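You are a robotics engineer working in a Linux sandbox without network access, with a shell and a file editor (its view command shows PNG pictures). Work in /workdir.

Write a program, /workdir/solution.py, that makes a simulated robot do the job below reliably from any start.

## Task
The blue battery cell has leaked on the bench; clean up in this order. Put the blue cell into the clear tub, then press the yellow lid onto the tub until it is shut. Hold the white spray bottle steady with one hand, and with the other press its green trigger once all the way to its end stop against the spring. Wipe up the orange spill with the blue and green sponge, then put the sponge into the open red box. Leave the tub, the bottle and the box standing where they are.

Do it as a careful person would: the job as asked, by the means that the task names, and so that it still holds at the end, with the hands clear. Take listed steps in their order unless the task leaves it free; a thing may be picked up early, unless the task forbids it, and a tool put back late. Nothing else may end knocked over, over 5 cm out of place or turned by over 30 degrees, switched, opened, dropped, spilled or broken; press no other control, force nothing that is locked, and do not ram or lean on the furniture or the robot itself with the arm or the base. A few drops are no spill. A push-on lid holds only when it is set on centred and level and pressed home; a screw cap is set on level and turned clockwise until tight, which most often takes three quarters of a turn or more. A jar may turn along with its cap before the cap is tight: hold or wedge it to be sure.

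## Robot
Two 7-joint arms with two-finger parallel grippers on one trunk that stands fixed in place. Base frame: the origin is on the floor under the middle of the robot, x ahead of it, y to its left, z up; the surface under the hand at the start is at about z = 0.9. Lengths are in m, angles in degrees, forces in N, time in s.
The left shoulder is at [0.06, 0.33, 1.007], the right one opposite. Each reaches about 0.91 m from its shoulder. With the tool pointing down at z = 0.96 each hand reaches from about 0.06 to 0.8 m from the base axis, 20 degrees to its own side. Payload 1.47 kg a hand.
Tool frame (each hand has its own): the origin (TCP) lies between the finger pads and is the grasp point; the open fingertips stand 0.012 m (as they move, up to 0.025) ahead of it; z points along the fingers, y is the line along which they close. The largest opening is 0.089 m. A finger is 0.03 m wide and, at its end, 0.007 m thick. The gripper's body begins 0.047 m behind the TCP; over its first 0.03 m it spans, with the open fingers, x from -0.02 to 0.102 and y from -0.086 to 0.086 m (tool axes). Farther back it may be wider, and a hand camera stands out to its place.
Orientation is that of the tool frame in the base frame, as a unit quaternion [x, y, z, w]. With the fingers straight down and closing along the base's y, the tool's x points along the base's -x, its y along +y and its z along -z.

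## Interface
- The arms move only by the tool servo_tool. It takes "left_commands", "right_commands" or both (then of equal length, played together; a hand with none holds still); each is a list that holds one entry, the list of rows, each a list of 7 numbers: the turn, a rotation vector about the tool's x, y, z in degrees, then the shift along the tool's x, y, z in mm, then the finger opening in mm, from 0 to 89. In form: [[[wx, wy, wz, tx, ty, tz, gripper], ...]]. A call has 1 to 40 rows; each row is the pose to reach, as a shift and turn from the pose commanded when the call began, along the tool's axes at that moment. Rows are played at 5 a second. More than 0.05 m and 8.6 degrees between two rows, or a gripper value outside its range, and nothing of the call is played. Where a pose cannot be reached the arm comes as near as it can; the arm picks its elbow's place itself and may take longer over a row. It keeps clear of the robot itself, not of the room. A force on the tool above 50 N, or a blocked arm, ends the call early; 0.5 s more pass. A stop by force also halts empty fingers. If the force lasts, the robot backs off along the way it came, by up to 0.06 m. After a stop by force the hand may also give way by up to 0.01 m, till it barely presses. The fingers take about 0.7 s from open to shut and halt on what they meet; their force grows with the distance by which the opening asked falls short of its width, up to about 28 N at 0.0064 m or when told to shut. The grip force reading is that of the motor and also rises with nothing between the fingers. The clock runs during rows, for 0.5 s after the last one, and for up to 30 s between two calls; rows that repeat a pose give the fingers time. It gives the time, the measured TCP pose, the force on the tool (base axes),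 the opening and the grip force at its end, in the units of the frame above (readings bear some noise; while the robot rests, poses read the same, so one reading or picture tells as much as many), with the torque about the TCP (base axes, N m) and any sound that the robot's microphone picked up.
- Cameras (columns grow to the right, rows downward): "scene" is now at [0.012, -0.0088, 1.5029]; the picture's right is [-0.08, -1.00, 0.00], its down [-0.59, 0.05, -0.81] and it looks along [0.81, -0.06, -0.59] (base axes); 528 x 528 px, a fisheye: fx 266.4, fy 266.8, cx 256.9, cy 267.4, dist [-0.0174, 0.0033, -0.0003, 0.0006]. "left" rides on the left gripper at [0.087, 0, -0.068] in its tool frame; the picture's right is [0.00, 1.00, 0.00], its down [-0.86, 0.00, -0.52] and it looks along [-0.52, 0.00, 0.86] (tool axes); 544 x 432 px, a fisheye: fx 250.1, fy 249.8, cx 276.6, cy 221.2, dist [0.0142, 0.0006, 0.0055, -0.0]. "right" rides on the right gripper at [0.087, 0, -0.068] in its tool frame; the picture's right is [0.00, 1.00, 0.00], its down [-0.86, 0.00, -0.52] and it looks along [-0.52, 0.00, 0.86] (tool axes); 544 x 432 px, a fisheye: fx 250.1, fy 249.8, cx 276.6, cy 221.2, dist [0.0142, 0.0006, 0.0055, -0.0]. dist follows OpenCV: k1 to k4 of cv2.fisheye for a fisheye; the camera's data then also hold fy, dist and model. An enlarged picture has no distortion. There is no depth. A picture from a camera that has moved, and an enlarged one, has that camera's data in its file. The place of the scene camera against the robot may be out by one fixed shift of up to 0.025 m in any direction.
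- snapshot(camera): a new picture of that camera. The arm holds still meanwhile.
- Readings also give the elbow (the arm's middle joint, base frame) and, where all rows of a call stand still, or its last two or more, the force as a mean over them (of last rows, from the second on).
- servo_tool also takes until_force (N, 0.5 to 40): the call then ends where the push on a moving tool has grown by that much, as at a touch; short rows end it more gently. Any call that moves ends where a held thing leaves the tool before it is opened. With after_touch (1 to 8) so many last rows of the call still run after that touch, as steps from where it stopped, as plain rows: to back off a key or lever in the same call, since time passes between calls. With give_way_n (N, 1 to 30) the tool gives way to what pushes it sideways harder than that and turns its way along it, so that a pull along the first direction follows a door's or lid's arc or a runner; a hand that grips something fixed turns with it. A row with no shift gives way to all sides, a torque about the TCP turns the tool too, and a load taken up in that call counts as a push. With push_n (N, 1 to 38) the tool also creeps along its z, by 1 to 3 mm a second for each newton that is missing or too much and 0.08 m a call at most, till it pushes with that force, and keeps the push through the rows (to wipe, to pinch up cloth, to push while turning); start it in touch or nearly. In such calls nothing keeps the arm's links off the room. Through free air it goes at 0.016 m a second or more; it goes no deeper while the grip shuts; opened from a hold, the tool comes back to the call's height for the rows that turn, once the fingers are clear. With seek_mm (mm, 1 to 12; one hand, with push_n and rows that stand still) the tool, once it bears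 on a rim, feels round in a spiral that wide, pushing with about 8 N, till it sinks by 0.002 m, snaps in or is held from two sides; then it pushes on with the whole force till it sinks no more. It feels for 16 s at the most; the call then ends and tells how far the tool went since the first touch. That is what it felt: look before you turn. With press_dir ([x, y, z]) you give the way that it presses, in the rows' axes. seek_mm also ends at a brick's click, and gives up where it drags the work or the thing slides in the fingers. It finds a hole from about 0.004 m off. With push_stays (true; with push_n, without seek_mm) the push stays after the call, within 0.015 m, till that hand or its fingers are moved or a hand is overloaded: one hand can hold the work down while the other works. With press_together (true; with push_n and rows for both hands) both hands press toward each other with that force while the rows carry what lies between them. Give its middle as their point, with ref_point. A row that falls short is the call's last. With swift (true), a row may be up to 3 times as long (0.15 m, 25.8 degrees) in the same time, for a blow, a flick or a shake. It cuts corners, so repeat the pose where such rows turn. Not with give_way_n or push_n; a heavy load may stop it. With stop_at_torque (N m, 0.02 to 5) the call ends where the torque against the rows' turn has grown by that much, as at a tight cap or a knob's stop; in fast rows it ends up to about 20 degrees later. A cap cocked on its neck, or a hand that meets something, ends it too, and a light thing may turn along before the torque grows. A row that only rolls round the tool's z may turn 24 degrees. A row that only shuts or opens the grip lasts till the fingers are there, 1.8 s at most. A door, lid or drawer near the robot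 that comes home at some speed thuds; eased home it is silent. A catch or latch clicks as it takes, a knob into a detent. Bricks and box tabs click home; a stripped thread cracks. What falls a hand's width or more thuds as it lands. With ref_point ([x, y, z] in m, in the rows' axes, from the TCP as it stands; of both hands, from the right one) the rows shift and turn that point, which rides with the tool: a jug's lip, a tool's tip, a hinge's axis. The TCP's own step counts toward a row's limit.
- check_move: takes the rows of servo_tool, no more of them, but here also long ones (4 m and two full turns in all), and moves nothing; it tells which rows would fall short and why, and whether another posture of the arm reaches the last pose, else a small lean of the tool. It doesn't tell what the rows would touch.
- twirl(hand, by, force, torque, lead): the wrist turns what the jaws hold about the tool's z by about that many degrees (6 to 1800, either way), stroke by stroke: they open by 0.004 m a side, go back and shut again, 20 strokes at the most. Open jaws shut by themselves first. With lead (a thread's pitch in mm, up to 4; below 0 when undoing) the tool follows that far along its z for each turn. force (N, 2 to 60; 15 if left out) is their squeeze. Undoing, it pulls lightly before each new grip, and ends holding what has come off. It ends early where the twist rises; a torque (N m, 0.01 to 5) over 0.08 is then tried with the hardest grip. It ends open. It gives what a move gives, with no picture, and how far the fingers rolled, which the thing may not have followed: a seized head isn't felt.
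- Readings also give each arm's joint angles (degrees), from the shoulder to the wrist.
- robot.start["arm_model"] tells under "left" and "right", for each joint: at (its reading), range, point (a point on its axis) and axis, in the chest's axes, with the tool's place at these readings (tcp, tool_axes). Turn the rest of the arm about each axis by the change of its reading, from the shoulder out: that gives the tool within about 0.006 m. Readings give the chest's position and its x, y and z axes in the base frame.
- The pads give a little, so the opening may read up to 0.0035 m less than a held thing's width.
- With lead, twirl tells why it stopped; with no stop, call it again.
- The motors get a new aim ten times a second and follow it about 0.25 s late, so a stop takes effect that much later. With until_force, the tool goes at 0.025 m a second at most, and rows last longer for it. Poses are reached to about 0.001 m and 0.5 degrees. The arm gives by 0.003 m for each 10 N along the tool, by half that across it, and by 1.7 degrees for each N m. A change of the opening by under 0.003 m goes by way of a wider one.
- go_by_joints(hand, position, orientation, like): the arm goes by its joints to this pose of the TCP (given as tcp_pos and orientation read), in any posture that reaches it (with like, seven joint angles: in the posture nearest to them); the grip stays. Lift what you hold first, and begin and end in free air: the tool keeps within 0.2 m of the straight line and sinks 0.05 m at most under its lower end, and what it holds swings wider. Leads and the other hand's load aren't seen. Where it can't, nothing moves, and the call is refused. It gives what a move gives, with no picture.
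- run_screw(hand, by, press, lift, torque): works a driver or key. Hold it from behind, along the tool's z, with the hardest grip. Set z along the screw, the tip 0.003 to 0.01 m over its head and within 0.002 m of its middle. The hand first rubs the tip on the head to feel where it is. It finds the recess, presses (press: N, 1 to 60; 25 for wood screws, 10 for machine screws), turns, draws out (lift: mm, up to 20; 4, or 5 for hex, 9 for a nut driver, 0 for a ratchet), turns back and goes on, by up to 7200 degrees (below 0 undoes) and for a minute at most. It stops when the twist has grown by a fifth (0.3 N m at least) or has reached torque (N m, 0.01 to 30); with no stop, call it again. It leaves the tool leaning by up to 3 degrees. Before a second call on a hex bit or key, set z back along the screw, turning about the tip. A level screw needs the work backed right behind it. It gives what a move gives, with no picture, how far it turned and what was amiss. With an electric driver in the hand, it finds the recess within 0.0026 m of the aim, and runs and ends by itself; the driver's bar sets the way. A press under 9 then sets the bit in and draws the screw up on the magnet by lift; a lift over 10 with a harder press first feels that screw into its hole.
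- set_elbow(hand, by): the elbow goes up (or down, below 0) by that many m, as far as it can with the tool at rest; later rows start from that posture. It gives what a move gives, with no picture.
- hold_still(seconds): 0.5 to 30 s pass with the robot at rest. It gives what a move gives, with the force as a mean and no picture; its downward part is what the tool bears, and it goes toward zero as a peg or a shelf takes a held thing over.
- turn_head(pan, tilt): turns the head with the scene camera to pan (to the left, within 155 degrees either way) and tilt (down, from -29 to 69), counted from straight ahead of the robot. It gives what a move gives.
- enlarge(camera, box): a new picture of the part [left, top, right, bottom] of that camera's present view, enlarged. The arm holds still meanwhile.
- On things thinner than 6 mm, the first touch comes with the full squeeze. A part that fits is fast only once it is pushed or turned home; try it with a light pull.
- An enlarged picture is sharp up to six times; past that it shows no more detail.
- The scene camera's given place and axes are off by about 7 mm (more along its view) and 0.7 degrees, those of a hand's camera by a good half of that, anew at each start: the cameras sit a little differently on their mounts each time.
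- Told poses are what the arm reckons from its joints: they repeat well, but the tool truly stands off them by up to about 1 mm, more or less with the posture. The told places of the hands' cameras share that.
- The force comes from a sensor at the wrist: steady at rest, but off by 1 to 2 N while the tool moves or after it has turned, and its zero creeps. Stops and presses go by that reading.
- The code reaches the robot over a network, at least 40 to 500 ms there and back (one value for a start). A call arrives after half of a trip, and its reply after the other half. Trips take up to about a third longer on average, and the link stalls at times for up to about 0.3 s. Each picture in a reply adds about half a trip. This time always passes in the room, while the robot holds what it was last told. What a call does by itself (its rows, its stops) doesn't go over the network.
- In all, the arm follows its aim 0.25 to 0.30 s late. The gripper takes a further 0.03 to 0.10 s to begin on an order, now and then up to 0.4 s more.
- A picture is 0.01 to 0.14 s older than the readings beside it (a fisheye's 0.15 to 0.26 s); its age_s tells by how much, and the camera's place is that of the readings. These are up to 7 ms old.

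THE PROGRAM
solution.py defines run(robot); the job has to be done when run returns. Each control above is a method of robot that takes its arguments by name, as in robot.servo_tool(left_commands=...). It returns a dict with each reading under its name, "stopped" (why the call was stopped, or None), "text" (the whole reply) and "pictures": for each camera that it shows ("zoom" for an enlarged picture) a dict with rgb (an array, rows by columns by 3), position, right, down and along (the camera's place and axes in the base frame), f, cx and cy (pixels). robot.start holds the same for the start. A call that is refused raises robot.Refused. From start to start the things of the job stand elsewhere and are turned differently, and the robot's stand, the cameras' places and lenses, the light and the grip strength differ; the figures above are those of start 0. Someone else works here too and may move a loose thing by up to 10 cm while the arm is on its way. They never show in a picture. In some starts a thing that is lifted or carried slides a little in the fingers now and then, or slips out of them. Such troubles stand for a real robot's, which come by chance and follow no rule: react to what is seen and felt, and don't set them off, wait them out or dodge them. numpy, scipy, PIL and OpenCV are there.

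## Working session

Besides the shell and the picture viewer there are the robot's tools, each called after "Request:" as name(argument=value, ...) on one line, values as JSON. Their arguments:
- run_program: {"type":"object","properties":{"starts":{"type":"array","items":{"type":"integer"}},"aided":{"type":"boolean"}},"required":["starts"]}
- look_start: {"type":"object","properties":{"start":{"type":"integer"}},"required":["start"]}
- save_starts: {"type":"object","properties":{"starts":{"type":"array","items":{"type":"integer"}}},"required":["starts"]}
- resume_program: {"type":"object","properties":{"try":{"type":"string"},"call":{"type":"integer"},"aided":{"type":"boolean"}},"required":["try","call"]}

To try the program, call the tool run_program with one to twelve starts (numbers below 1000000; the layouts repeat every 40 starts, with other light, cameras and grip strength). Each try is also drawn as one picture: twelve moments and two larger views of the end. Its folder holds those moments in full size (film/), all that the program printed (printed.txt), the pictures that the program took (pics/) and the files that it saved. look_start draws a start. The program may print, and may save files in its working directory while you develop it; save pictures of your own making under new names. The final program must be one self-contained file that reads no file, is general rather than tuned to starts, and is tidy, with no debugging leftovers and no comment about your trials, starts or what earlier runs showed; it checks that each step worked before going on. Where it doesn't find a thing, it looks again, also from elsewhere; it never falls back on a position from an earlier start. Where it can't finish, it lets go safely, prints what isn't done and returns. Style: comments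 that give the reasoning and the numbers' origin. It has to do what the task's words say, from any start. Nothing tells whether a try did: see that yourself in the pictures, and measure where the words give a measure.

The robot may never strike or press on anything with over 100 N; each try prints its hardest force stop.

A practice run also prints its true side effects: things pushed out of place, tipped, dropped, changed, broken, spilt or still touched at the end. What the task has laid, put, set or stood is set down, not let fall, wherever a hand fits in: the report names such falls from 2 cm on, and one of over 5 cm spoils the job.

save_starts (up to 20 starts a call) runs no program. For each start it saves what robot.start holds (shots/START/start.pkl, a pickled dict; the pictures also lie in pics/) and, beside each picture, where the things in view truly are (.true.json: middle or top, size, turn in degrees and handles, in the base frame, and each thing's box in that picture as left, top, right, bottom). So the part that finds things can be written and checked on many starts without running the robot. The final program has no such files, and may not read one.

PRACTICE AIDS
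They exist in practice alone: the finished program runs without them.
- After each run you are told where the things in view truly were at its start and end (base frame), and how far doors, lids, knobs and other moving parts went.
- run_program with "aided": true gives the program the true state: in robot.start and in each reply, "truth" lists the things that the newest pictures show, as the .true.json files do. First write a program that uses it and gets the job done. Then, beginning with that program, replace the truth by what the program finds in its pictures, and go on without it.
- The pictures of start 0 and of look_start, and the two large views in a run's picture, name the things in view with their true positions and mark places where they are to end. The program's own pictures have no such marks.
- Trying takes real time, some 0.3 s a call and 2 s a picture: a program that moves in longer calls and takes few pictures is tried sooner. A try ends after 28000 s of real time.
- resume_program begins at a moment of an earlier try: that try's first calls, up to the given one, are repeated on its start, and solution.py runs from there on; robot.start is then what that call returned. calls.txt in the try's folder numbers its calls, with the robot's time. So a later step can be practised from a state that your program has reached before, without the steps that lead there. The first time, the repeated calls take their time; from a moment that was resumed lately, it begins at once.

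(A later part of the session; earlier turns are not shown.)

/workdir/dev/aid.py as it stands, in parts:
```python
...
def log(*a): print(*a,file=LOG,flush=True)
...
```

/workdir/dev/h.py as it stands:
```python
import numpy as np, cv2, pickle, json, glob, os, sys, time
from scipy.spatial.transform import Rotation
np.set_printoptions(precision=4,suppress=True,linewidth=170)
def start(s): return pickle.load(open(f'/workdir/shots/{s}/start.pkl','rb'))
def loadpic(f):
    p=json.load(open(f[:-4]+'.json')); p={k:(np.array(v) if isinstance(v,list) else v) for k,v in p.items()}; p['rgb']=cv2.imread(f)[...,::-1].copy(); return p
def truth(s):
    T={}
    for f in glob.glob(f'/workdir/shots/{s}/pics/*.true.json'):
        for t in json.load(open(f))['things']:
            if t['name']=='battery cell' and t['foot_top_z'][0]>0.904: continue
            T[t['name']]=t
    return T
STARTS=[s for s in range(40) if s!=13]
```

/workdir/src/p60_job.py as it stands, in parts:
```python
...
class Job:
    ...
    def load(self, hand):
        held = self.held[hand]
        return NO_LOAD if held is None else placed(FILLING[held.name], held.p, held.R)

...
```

View /workdir/dev/m.png

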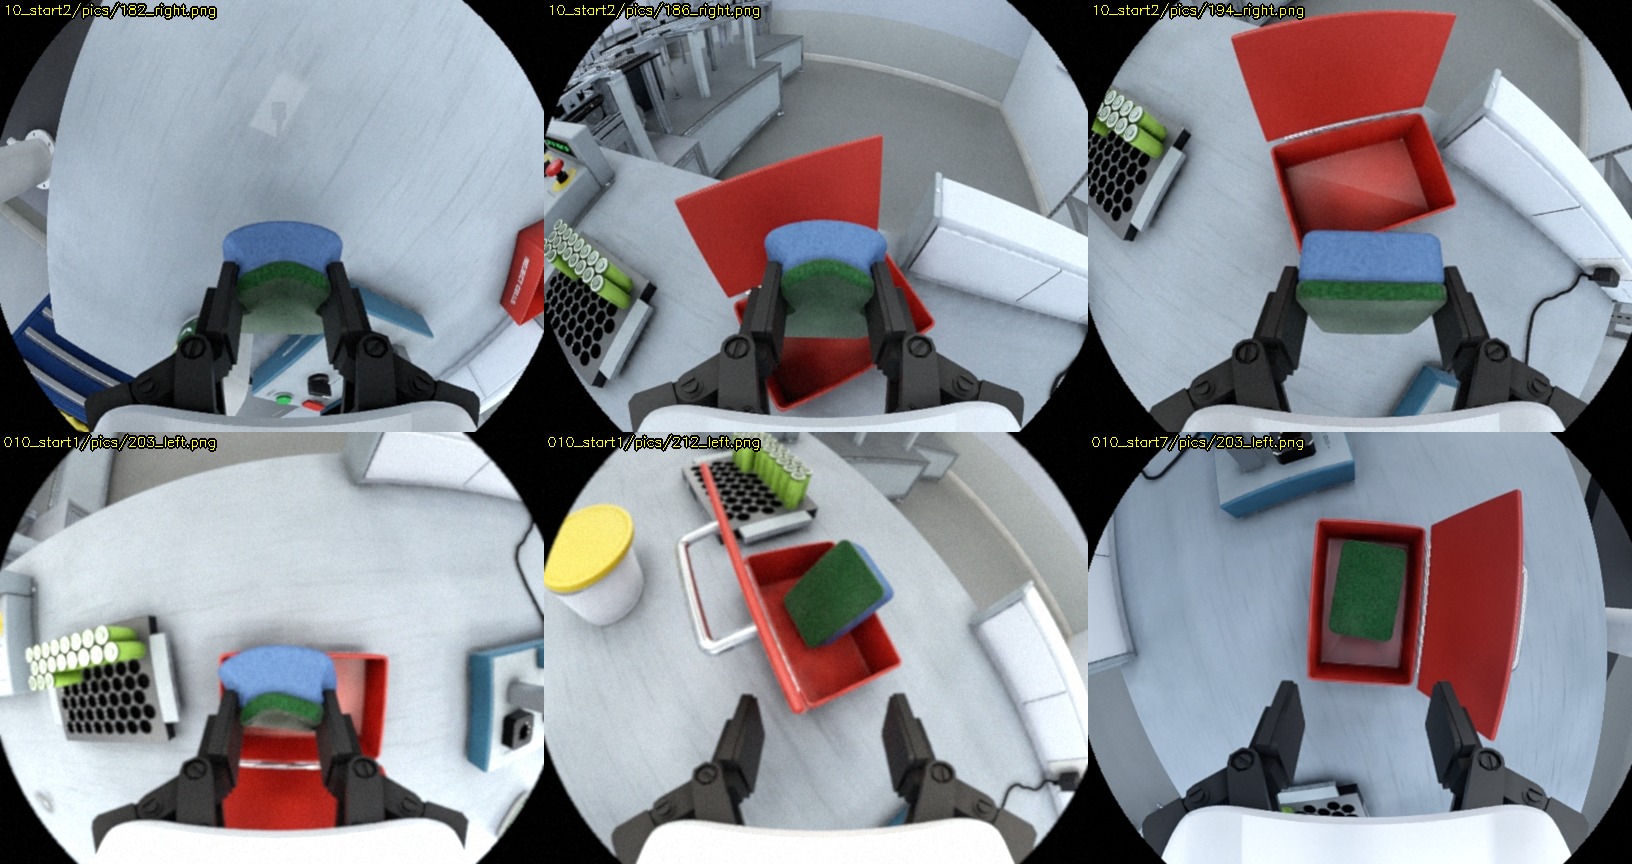

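```bash
cd /workdir/dev && python3 -c "
from h import *
for s in (1,2,3,7,34,6,10,17): 
    T=truth(s); print(s,{k[:8]:v.get('size') for k,v in T.items() if k in ('cleaning sponge','sample tub','reject box','tub lid')})
"; cd ..; grep -B4 "moved reject box lid" runs/010_start6/log.txt | cut -c1-150 | head -12; for s in 34 20; do echo "## $s";  awk '/^[0-9]+ (go_by|servo)/{a=b;b=$0} /^Traceback/{t=1;f=""} t&&/File/{f=f" "$NF} t&&/Trouble:/{print substr(a,1,100); print substr(b,1,100); print "   ->",f,$0; t=0}' runs/010_start$s/log.txt; done; grep "spill points" runs/010_start*/log.txt | awk '{printf "%s:%s ", substr($1,15,2), $NF}'
```

```text
1 {'sample t': [0.098, 0.098, 0.082], 'cleaning': None, 'reject b': [0.15, 0.1, 0.06], 'tub lid': [0.106, 0.106, 0.01]}
2 {'sample t': [0.098, 0.098, 0.082], 'cleaning': None, 'reject b': [0.15, 0.1, 0.06], 'tub lid': [0.106, 0.106, 0.01]}
3 {'sample t': [0.098, 0.098, 0.082], 'cleaning': None, 'reject b': [0.15, 0.1, 0.06], 'tub lid': [0.106, 0.106, 0.01]}
7 {'sample t': [0.098, 0.098, 0.082], 'cleaning': None, 'reject b': [0.15, 0.1, 0.06], 'tub lid': [0.106, 0.106, 0.01]}
34 {'sample t': [0.098, 0.098, 0.082], 'cleaning': None, 'reject b': [0.15, 0.1, 0.06], 'tub lid': [0.106, 0.106, 0.01]}
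6 {'sample t': [0.098, 0.098, 0.082], 'cleaning': None, 'reject b': [0.15, 0.1, 0.06], 'tub lid': [0.106, 0.106, 0.01]}
10 {'sample t': [0.098, 0.098, 0.082], 'cleaning': None, 'reject b': [0.15, 0.1, 0.06], 'tub lid': [0.106, 0.106, 0.01]}
17 {'sample t': [0.098, 0.098, 0.082], 'cleaning': None, 'reject b': [0.15, 0.1, 0.06], 'tub lid': [0.106, 0.106, 0.01]}
106 go_by r 151.3 [0.5392, -0.6134, 1.1162] F [0.4, 0.0, 0.6] w 0.0 22.8 4.0 
107 go_by r 154.3 [0.6319, -0.5561, 1.0444] F [0.0, 0.2, 0.0] w 0.0 22.8 2.0 
108 snapshot {'camera': 'right'}
109 servo r 158.1 [0.6312, -0.5563, 1.0443] F [0.0, -0.1, -0.2] w 0.0864 0.0   heard: thud
      moved reject box lid [0.643, -0.476, 1.015] -> [0.595, -0.421, 0.965] tilt None yaw None -0.0
## 34
61 go_by l 106.5 [0.1849, -0.0007, 1.0263] F [-0.1, 0.1, -0.1] w 0.07 0.1 1.0 
63 servo l 108.1 [0.1851, -0.0012, 1.0266] F [0.0, 0.0, -0.1] w 0.03 0.1  
   ->  run shut_the_tub pinch_lid go way <run_path>.Trouble: no clear way for the left arm
158 servo r 274.7 [0.3631, -0.2835, 0.9435] F [-0.7, 1.0, 2.0] w 0.0396 5.2  
159 servo r 275.8 [0.3628, -0.2837, 0.9772] F [0.1, 0.3, -0.2] w 0.0392 4.2  
   ->  run wipe first <run_path>.Trouble: there is no way to wipe the spill
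## 20
93 servo l 138.7 [0.6, 0.2775, 1.0161] F [-0.3, 0.1, 0.7] w 0.0 22.5  stopped in row 5 (left hand): 
94 servo l 139.8 [0.6009, 0.2777, 1.0695] F [0.0, 0.0, -0.4] w 0.0 23.1  
   ->  run shut_the_tub press_lid <run_path>.Trouble: the lid did not snap
100 servo l 149.9 [0.1598, 0.4997, 1.3202] F [0.0, 0.1, 0.1] w 0.0604 0.0  
101 go_by r 152.7 [0.1601, -0.4996, 1.3196] F [-0.7, -0.2, -0.5] w 0.0888 0.0 32.0 
   ->  run spray approach go way <run_path>.Trouble: no clear way for the left arm
126 servo r 209.6 [0.5291, 0.0094, 0.9765] F [-0.1, -0.3, -0.2] w 0.0384 4.1  
127 go_by r 211.4 [0.6023, -0.1227, 1.0456] F [-0.5, 0.2, -0.4] w 0.0384 4.2 4.0 
   ->  run box_the_sponge stow approach go swing call call <run_path>.Trouble: go_by_joints was refused: it found no way there; nothing moved
1/:195 1/:0 10:221 10:0 17:194 17:0 2/:200 2/:0 20:187 20:0 3/:169 3/:0 34:212 6/:198 6/:0 7/:186 7/:0 
```

```bash
cd /workdir && for s in 3 5 6 7 20; do echo "## $s $(grep bias runs/010_start$s/printed.txt)"; awk '/== shut/,/== spray/' runs/010_start$s/log.txt | awk '/0.009[0-9] |0.01 /{f=1} f' | grep -v snapshot | cut -c1-135 | grep -A22 -m1 "stopped in row" | grep "moved\|stopped"; done
```

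```text
## 3 bias [0.    0.002 0.   ] pull 0.002
71 servo l 107.7 [0.6799, 0.2851, 1.0027] F [0.3, -0.2, 0.6] w 0.0097 28.0  stopped in row 8 (left hand): the force on the tool changed
      moved tub lid [0.73, 0.327, 1.003] -> [0.73, 0.327, 0.99] tilt 11 yaw -97.0 
      moved battery cell [0.725, 0.321, 0.937] -> [0.721, 0.317, 0.936] tilt 0 yaw 155.0 
      moved sample tub [0.725, 0.321, 0.941] -> [0.721, 0.317, 0.941] tilt 0 yaw 114.0 
      moved tub lid [0.73, 0.327, 0.99] -> [0.724, 0.322, 0.99] tilt 11 yaw -97.0 
      moved battery cell [0.721, 0.317, 0.936] -> [0.718, 0.315, 0.936] tilt 0 yaw 155.0 
      moved sample tub [0.721, 0.317, 0.941] -> [0.718, 0.315, 0.941] tilt 0 yaw 114.0 
      moved tub lid [0.725, 0.322, 0.99] -> [0.772, 0.35, 0.948] tilt 62 yaw -91.0 
## 5 bias [0.002 0.003 0.   ] pull 0.002
73 servo l 107.2 [0.5972, 0.4941, 1.0046] F [0.2, -0.1, 0.9] w 0.0092 21.6  stopped in row 7 (left hand): the force on the tool changed
      moved tub lid [0.652, 0.464, 1.001] -> [0.653, 0.463, 0.991] tilt 11 yaw -90.0 
      moved battery cell [0.647, 0.46, 0.936] -> [0.643, 0.465, 0.936] tilt 0 yaw 38.0 
      moved sample tub [0.646, 0.462, 0.941] -> [0.643, 0.466, 0.941] tilt 0 yaw 138.0 
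      moved tub lid [0.653, 0.463, 0.991] -> [0.646, 0.467, 0.991] tilt 11 yaw -90.0 
      moved tub lid [0.646, 0.467, 0.991] -> [0.647, 0.466, 0.989] tilt 10 yaw -90.0 
      moved battery cell [0.644, 0.464, 0.936] -> [0.637, 0.472, 0.936] tilt 0 yaw 37.0 
      moved sample tub [0.644, 0.465, 0.941] -> [0.636, 0.473, 0.941] tilt 0 yaw 136.0 
      moved tub lid [0.647, 0.466, 0.989] -> [0.637, 0.473, 0.989] tilt 10 yaw -89.0 
      moved tub lid [0.637, 0.473, 0.989] -> [0.636, 0.473, 0.982] tilt 0 yaw -89.0 
86 servo l 125.8 [0.6359, 0.4727, 1.0123] F [0.1, 0.1, 0.8] w 0.0 15.7  stopped in row 10 (left hand): the force on the tool changed by
      moved tub lid [0.636, 0.473, 0.982] -> [0.637, 0.474, 0.981] tilt 0 yaw -89.0 
## 6 bias [ 0.    -0.004  0.   ] pull 0.002
75 servo r 108.4 [0.7025, -0.1597, 1.0026] F [0.5, 0.1, 0.7] w 0.0095 28.0  stopped in row 8 (right hand): the force on the tool change
      moved tub lid [0.744, -0.211, 1.003] -> [0.744, -0.21, 0.991] tilt 10 yaw -142.0 
      moved battery cell [0.74, -0.201, 0.936] -> [0.736, -0.198, 0.937] tilt 1 yaw 70.0 
      moved sample tub [0.74, -0.201, 0.941] -> [0.737, -0.198, 0.942] tilt 1 yaw 71.0 
      moved tub lid [0.744, -0.21, 0.991] -> [0.739, -0.205, 0.991] tilt 10 yaw -142.0 
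      moved battery cell [0.737, -0.198, 0.936] -> [0.733, -0.194, 0.936] tilt 0 yaw 71.0 
      moved sample tub [0.737, -0.198, 0.941] -> [0.733, -0.193, 0.941] tilt 0 yaw 72.0 
      moved tub lid [0.74, -0.205, 0.99] -> [0.741, -0.2, 0.985] tilt 7 yaw -143.0 
88 servo r 124.8 [0.7455, -0.2027, 1.0176] F [-0.1, -0.2, 0.5] w 0.0 22.8  stopped in row 10 (right hand): the force on the tool change
92 servo r 131.7 [0.7468, -0.2021, 1.0182] F [0.1, -0.2, 1.5] w 0.0 22.4  stopped in row 3 (right hand): the force on the tool changed 
## 7 bias [0.002 0.003 0.   ] pull 0.002
71 servo l 114.3 [0.1934, 0.871, 1.0029] F [0.2, 0.2, 0.6] w 0.0096 28.3  stopped in row 8 (left hand): the force on the tool changed b
      moved tub lid [0.259, 0.871, 1.005] -> [0.259, 0.871, 0.992] tilt 9 yaw -88.0 
      moved battery cell [0.249, 0.868, 0.936] -> [0.246, 0.869, 0.936] tilt 0 yaw 39.0 
      moved sample tub [0.25, 0.868, 0.941] -> [0.248, 0.868, 0.941] tilt 0 yaw -36.0 
      moved tub lid [0.259, 0.871, 0.992] -> [0.252, 0.871, 0.992] tilt 9 yaw -88.0 
      moved tub lid [0.252, 0.871, 0.992] -> [0.254, 0.87, 0.988] tilt 10 yaw -88.0 
      moved tub lid [0.254, 0.87, 0.988] -> [0.254, 0.87, 0.985] tilt 6 yaw -88.0 
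84 servo l 131.2 [0.2539, 0.8697, 1.0153] F [0.0, -0.3, 1.2] w 0.0 23.2  stopped in row 8 (left hand): the force on the tool changed by
85 servo l 135.4 [0.2535, 0.8708, 1.0145] F [0.5, -0.9, 3.3] w 0.0 21.8  stopped in row 18 (left hand): the force on the tool changed b
88 servo l 139.4 [0.255, 0.869, 1.015] F [0.0, -0.2, 1.1] w 0.0 22.4  stopped in row 6 (left hand): the force on the tool changed by as
## 20 bias [0.003 0.    0.   ] pull 0
75 servo l 113.0 [0.5932, 0.3332, 1.0037] F [-0.1, -0.2, 0.8] w 0.0096 28.4  stopped in row 7 (left hand): the force on the tool change
      moved tub lid [0.605, 0.268, 1.003] -> [0.605, 0.268, 0.992] tilt 10 yaw -138.0 
      moved tub lid [0.605, 0.268, 0.992] -> [0.604, 0.273, 0.992] tilt 10 yaw -138.0 
      moved tub lid [0.604, 0.273, 0.992] -> [0.604, 0.273, 0.99] tilt 12 yaw -139.0 
      moved battery cell [0.6, 0.277, 0.936] -> [0.6, 0.282, 0.936] tilt 0 yaw -161.0 
      moved sample tub [0.6, 0.276, 0.941] -> [0.6, 0.279, 0.941] tilt 0 yaw 15.0 
      moved tub lid [0.604, 0.273, 0.99] -> [0.601, 0.277, 0.985] tilt 4 yaw -137.0 
89 servo l 130.7 [0.6013, 0.2762, 1.016] F [-0.3, 0.1, 0.7] w 0.0 22.9  stopped in row 8 (left hand): the force on the tool changed by 
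90 servo l 134.9 [0.6021, 0.2761, 1.0159] F [0.0, -0.8, 2.7] w 0.0 22.1  stopped in row 18 (left hand): the force on the tool changed b
      moved sample tub [0.601, 0.28, 0.941] -> [0.599, 0.281, 0.941] tilt 0 yaw 15.0 
      moved tub lid [0.602, 0.277, 0.985] -> [0.6, 0.278, 0.985] tilt 4 yaw -138.0 
```

```bash
cd /workdir && cat > dev/trig.py <<'E'
import re,sys,numpy as np,glob
for f in sorted(glob.glob(f'/workdir/runs/{sys.argv[1]}_start*/log.txt')):
    L=open(f).read().split('== spray')[1].split('== wipe')[0].split('\n'); out=[]; ang=0; last=None; base=None
    for l in L:
        m=re.match(r'\d+ servo (\w) ([\d.]+) (\[.*?\]) F (\[.*?\]) w ([\d.]+)',l)
        if m and float(m[5])==0.0: out.append([np.array(eval(m[3])),np.array(eval(m[4])),ang,'c' if 'click' in l else ''])
        if 'moved spray bottle trigger' in l and out: ang=float(l.split()[-1]); out[-1][2]=ang
    if len(out)>6:
        p0,F0=out[1][0],out[1][1]; b=out[-3][0]-p0; b/=np.linalg.norm(b)
        print(f[-18:-8],' '.join(f'{1000*(p-p0)@b:.0f}:{(F0-F)@b:.1f}/{a:.0f}{c}' for p,F,a,c in out[4:]))
        print('    ',[l.split('moved spray bottle')[1][:60] for l in L if 'moved spray bottle [' in l][-2:])
E
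python3 dev/trig.py 010
```

```text
010_start1 6:-0.1/0 8:0.0/0 10:0.9/0 10:4.7/0 12:5.3/2 13:5.9/4 15:6.5/6 17:6.9/7 18:7.7/10 20:8.1/12c 22:9.0/15 23:9.3/16 25:9.7/18 27:11.0/20 28:12.3/20 29:14.6/20 31:17.2/20 31:18.8/20 33:20.0/20 34:20.4/20 -23:-0.1/-0
     [' [0.49, -0.267, 1.035] -> [0.485, -0.259, 1.035] tilt 0 yaw ']
10_start10 5:-0.0/0 8:-0.1/0 9:-0.1/0 11:2.2/0 11:4.0/0 13:5.1/1 15:5.7/4 16:6.2/5 18:6.8/8 20:7.5/10c 21:7.9/12 23:8.4/14 24:9.0/16 26:9.5/19 27:10.8/20 28:13.0/20 29:15.3/20 30:16.3/20 35:28.3/20 -13:-0.5/-0
     [' [0.258, -0.003, 1.035] -> [0.252, -0.006, 1.036] tilt 1 yaw', ' [0.252, -0.006, 1.036] -> [0.262, -0.002, 1.035] tilt 1 yaw']
010_start2 5:0.2/0 7:0.3/0 9:1.6/0 9:3.4/0 10:4.8/0 11:5.4/1 13:5.9/3 14:6.4/4 15:7.1/6 17:7.5/8 18:7.9/10 24:9.8/17c 27:10.5/20 27:11.6/20 28:13.0/20 29:13.6/20 30:14.2/20 30:16.2/20 31:16.8/20 35:22.9/20 -7:0.2/-0
     [' [0.522, -0.312, 1.035] -> [0.52, -0.316, 1.035] tilt 1 yaw ', ' [0.52, -0.316, 1.035] -> [0.523, -0.304, 1.035] tilt 0 yaw ']
010_start3 6:0.2/0 8:0.7/0 9:3.7/0 10:5.6/1 11:6.3/3 12:6.5/5 14:7.3/7 16:7.7/9 17:8.3/11c 19:8.8/14 21:9.3/16 23:10.2/18 24:10.2/20 25:12.9/20 26:15.0/20 30:20.8/20 -14:-0.3/-0
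     [' [0.612, -0.345, 1.036] -> [0.606, -0.341, 1.035] tilt 1 yaw', ' [0.605, -0.341, 1.035] -> [0.607, -0.342, 1.035] tilt 0 yaw']
10_start34 6:-0.3/0 8:-0.1/0 10:-0.1/0 12:1.7/0 12:3.8/0 13:5.3/1 15:6.2/4 16:6.4/6 18:7.1/8 20:7.8/10c 22:7.9/12 23:8.2/14 25:8.8/17 27:9.4/19 28:10.4/20 29:12.7/20 30:14.4/20 31:16.2/20 31:18.1/20 42:21.9/20 -11:-0.3/-0
     [' [0.369, -0.396, 1.039] -> [0.367, -0.404, 1.038] tilt 7 yaw', ' [0.367, -0.404, 1.038] -> [0.368, -0.389, 1.035] tilt 0 yaw']
010_start5 6:0.3/0 7:1.8/0 8:3.9/0 8:5.5/1 10:6.1/3 12:6.5/5 13:7.0/7 15:7.4/9 16:7.7/10c 23:9.8/20 24:11.3/20 24:12.7/20 25:14.6/20 26:16.2/20 26:18.1/20 27:19.6/20 28:21.0/20 -15:0.2/-0
     [' [0.367, -0.205, 1.035] -> [0.373, -0.206, 1.035] tilt 0 yaw']
010_start7 7:0.3/0 9:0.1/0 10:3.8/0 11:5.6/1 13:6.0/3 15:6.6/5 16:7.2/8 19:7.7/10c 20:7.9/12 22:8.8/15 24:8.9/17 26:9.8/20 27:11.6/20 29:14.2/20 31:15.8/20 32:17.4/20 33:19.3/20 35:22.1/20 -22:0.4/-0
     [' [0.662, 0.306, 1.036] -> [0.663, 0.308, 1.036] tilt 1 yaw 6', ' [0.663, 0.308, 1.036] -> [0.658, 0.297, 1.035] tilt 0 yaw 6']
```

```bash
cd /workdir && cat runs/0*/log.txt runs/0*/printed.txt 2>/dev/null | grep -o "the commanded pose[^;]*" | sed 's/[0-9]\+/N/g' | cut -c1-260 | sort | uniq -c | sort -rn | head -8; cat runs/010*/log.txt | grep "^[0-9]* \(servo\|go_by\)" | sed 's/.* w [0-9.]* [0-9.]* //' | sed 's/[0-9.]\+/N/g' | cut -c1-100 | sort | uniq -c | sort -rn | head -20; grep -rh "short" runs/00*/printed.txt | cut -c1-300 | head -3
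```

```text
     31 the commanded pose now lies on the 
     21 the commanded pose now lies on the
      6 the commanded pose is now the measured one
      3 the commanded pose now lies on the row's line, as far along as the tool got
      3 the commanded pose now lies on the row's line, as far al
      3 the commanded pose now lies on th
      2 the commanded pose now li
      2 the commanded pose now l
    665  
    534 N 
     37  stopped in row N (left hand): the force on the tool changed by as much as was asked; the commanded 
     19  stopped in row N (right hand): the force on the tool changed by as much as was asked; the commanded
     16   stops so far: N, the hardest at N N
     14 N  stops so far: N, the hardest at N N
      7   heard: click
      5   right hand out of reach, approached as far as the arm can: row N (row N: the arm is stretched; sho
      3 N  heard: thud
      2 N stopped (right hand): the force on the tool passed its limit at N N (the readings are from after t
      1 N stopped (left hand): the held thing left the tool; the commanded pose is now the measured one hear
      1 N  heard: thud stops so far: N, the hardest at N N
      1   left hand out of reach, approached as far as the arm can: row N (row N: the arm is stretched; shor
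      1   heard: thud
      1   heard: snap
left hand would fall short: row 1 (row 1: joint 7 at its end (1 is at the shoulder); short by 0.365 m and 0.0 degrees; no clear posture reaches the last pose from here)
```

```bash
cd /workdir && grep -h -B1 -A1 "out of reach" runs/010*/log.txt | cut -c1-420 | head -24; grep -c "out of reach" runs/010*/log.txt; grep -h "stopped in row" runs/010_start1/log.txt | head -2 | cut -c1-500
```

```text
161 servo r 307.2 [0.7385, 0.0149, 1.1211] F [-0.1, 0.2, -0.1] w 0.0628 0.3   right hand out of reach, approached as far as the arm can: row 3 (row 3: the arm is stretched; short by 0.016 m and 0.0 degrees)
      moved cleaning sponge [0.746, 0.022, 1.049] -> [0.745, 0.022, 1.102] tilt None yaw None 
--

160 servo r 304.7 [0.8077, -0.0275, 1.1209] F [0.3, -0.3, -0.7] w 0.0628 0.3   right hand out of reach, approached as far as the arm can: row 3 (row 3: the arm is stretched; short by 0.01 m and 0.0 degrees)
      moved cleaning sponge [0.814, -0.03, 1.021] -> [0.814, -0.032, 1.081] tilt None yaw None 
--

94 servo l 140.9 [0.7777, 0.3483, 1.114] F [-0.2, -0.2, -0.3] w 0.0 20.0   left hand out of reach, approached as far as the arm can: row 2 (row 2: the arm is stretched; short by 0.007 m and 0.0 degrees)
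95 go_by l 142.3 [0.7209, 0.2688, 1.2638] F [0.7, 0.3, -0.1] w 0.0 19.7 1.0 
--
2 servo l 2.1 [0.2902, 0.2631, 1.2895] F [0.1, 0.1, 0.0] w 0.0888 0.0  
3 servo r 3.8 [0.3911, -0.0018, 1.2794] F [0.3, 0.0, 0.0] w 0.0888 0.1   right hand out of reach, approached as far as the arm can: row 4 (row 4: the arm is stretched; short by 0.011 m and 0.0 degrees)
4 go_by l 5.7 [0.3599, 0.2999, 1.34] F [0.1, 0.0, 0.3] w 0.0888 0.1 2.0 
--

94 servo r 134.3 [0.7457, -0.2002, 1.1337] F [-0.4, 0.1, -0.4] w 0.0 22.4   right hand out of reach, approached as far as the arm can: row 3 (row 3: the arm is stretched; short by 0.008 m and 0.0 degrees)
95 go_by r 135.9 [0.6163, -0.3729, 1.2874] F [0.6, -0.1, 0.3] w 0.0 23.1 1.0 
--
2 servo l 3.1 [0.2599, 0.2923, 1.2896] F [0.1, 0.0, 0.3] w 0.0888 0.0  
3 servo r 4.7 [0.3911, 0.0077, 1.2738] F [-0.2, 0.0, -0.1] w 0.0888 0.1   right hand out of reach, approached as far as the arm can: row 4 (row 4: the arm is stretched; short by 0.017 m and 0.0 degrees)
4 go_by l 6.3 [0.36, 0.2996, 1.3399] F [0.2, -0.1, 0.1] w 0.0888 0.1 2.0 
runs/010_start1/log.txt:0
runs/010_start10/log.txt:1
runs/010_start17/log.txt:0
runs/010_start2/log.txt:1
runs/010_start20/log.txt:0
runs/010_start25/log.txt:0
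runs/010_start3/log.txt:1
runs/010_start34/log.txt:0
runs/010_start5/log.txt:1
runs/010_start6/log.txt:1
runs/010_start7/log.txt:1
runs/010_start9/log.txt:0
30 servo l 49.0 [0.6147, 0.2674, 0.9628] F [0.5, 0.1, 0.3] w 0.0185 28.3  stopped in row 8 (left hand): the force on the tool changed by as much as was asked; the commanded pose now lies on the 
71 servo l 113.4 [0.5868, 0.319, 1.0069] F [0.3, 0.2, 0.1] w 0.0092 27.7  stopped in row 6 (left hand): the force on the tool changed by as much as was asked; the commanded pose now lies on the 
```

```bash
cd /workdir/dev && python3 -c "
from h import *
for s in (1,2,3,7,34,6,10,17): 
    t=truth(s)['cleaning sponge']; C=np.array(t['corners']); print(s,[round(float(np.linalg.norm(C[i]-C[i-1])),4) for i in range(4)],t['foot_top_z'])
print(t)
S=pickle.load(open('../runs/010_start2/shots.pkl','rb'))
for sh in S[-4:]:
    t=sh['truth']['cleaning sponge']; st=sh['state']; R=Rotation.from_quat(st['right_orientation']).as_matrix(); print(sh['n'],st['right_grip_width'],((np.array(t['corners'])-st['right_tcp_pos'])@R*1000).round().tolist(), ((np.array(t['centre'])-st['right_tcp_pos'])@R*1000).round())
"
```

```text
Traceback (most recent call last):
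  File "<string>", line 4, in <module>
    t=truth(s)['cleaning sponge']; C=np.array(t['corners']); print(s,[round(float(np.linalg.norm(C[i]-C[i-1])),4) for i in range(4)],t['foot_top_z'])
                                                                                                                                     ~^^^^^^^^^^^^^^
KeyError: 'foot_top_z'
```

```bash
cd /workdir/dev && python3 -c "
from h import *
for s in (1,2,3,7,34,6,10,17): 
    t=truth(s)['cleaning sponge']; C=np.array(t['corners']); print(s,[round(float(np.linalg.norm(C[i]-C[i-1])),4) for i in range(len(C))])
print(t)
S=pickle.load(open('../runs/010_start2/shots.pkl','rb'))
for sh in S[-4:-1]:
    t=sh['truth']['cleaning sponge']; st=sh['state']; R=Rotation.from_quat(st['right_orientation']).as_matrix(); print(sh['n'],st['right_grip_width'],((np.array(t['corners'])-st['right_tcp_pos'])@R*1000).round().tolist(), ((np.array(t['centre'])-st['right_tcp_pos'])@R*1000).round())
"
```

```text
1 [0.0891, 0.0601, 0.0928, 0.0655]
2 [0.0618, 0.0894, 0.0602, 0.0904]
3 [0.0928, 0.0655, 0.0891, 0.0591]
7 [0.061, 0.0891, 0.0601, 0.0909]
34 [0.062, 0.0891, 0.0604, 0.0901]
6 [0.0604, 0.0933, 0.0658, 0.0896]
10 [0.09, 0.0604, 0.0901, 0.0618]
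17 [0.0617, 0.0891, 0.0601, 0.0902]
{'name': 'cleaning sponge', 'centre': [0.626, -0.26, 0.916], 'corners': [[0.672, -0.232, 0.903], [0.583, -0.228, 0.903], [0.58, -0.288, 0.903], [0.669, -0.292, 0.917]], 'top_z': 0.932, 'box': [92, 240, 127, 278]}
149 0.0396 [[-71.0, 30.0, 43.0], [20.0, 28.0, 30.0], [20.0, -26.0, 31.0], [-71.0, -30.0, 44.0]] [-25.   0.  40.]
152 0.0396 [[-40.0, 34.0, 59.0], [-27.0, -30.0, 55.0], [-61.0, -30.0, 36.0], [-63.0, 32.0, 35.0]] [-25.   1.  40.]
159 0.0628 [[24.0, 31.0, 28.0], [25.0, -28.0, 28.0], [-57.0, -33.0, 35.0], [-68.0, 29.0, 42.0]] [-22.  -0.  35.]
```

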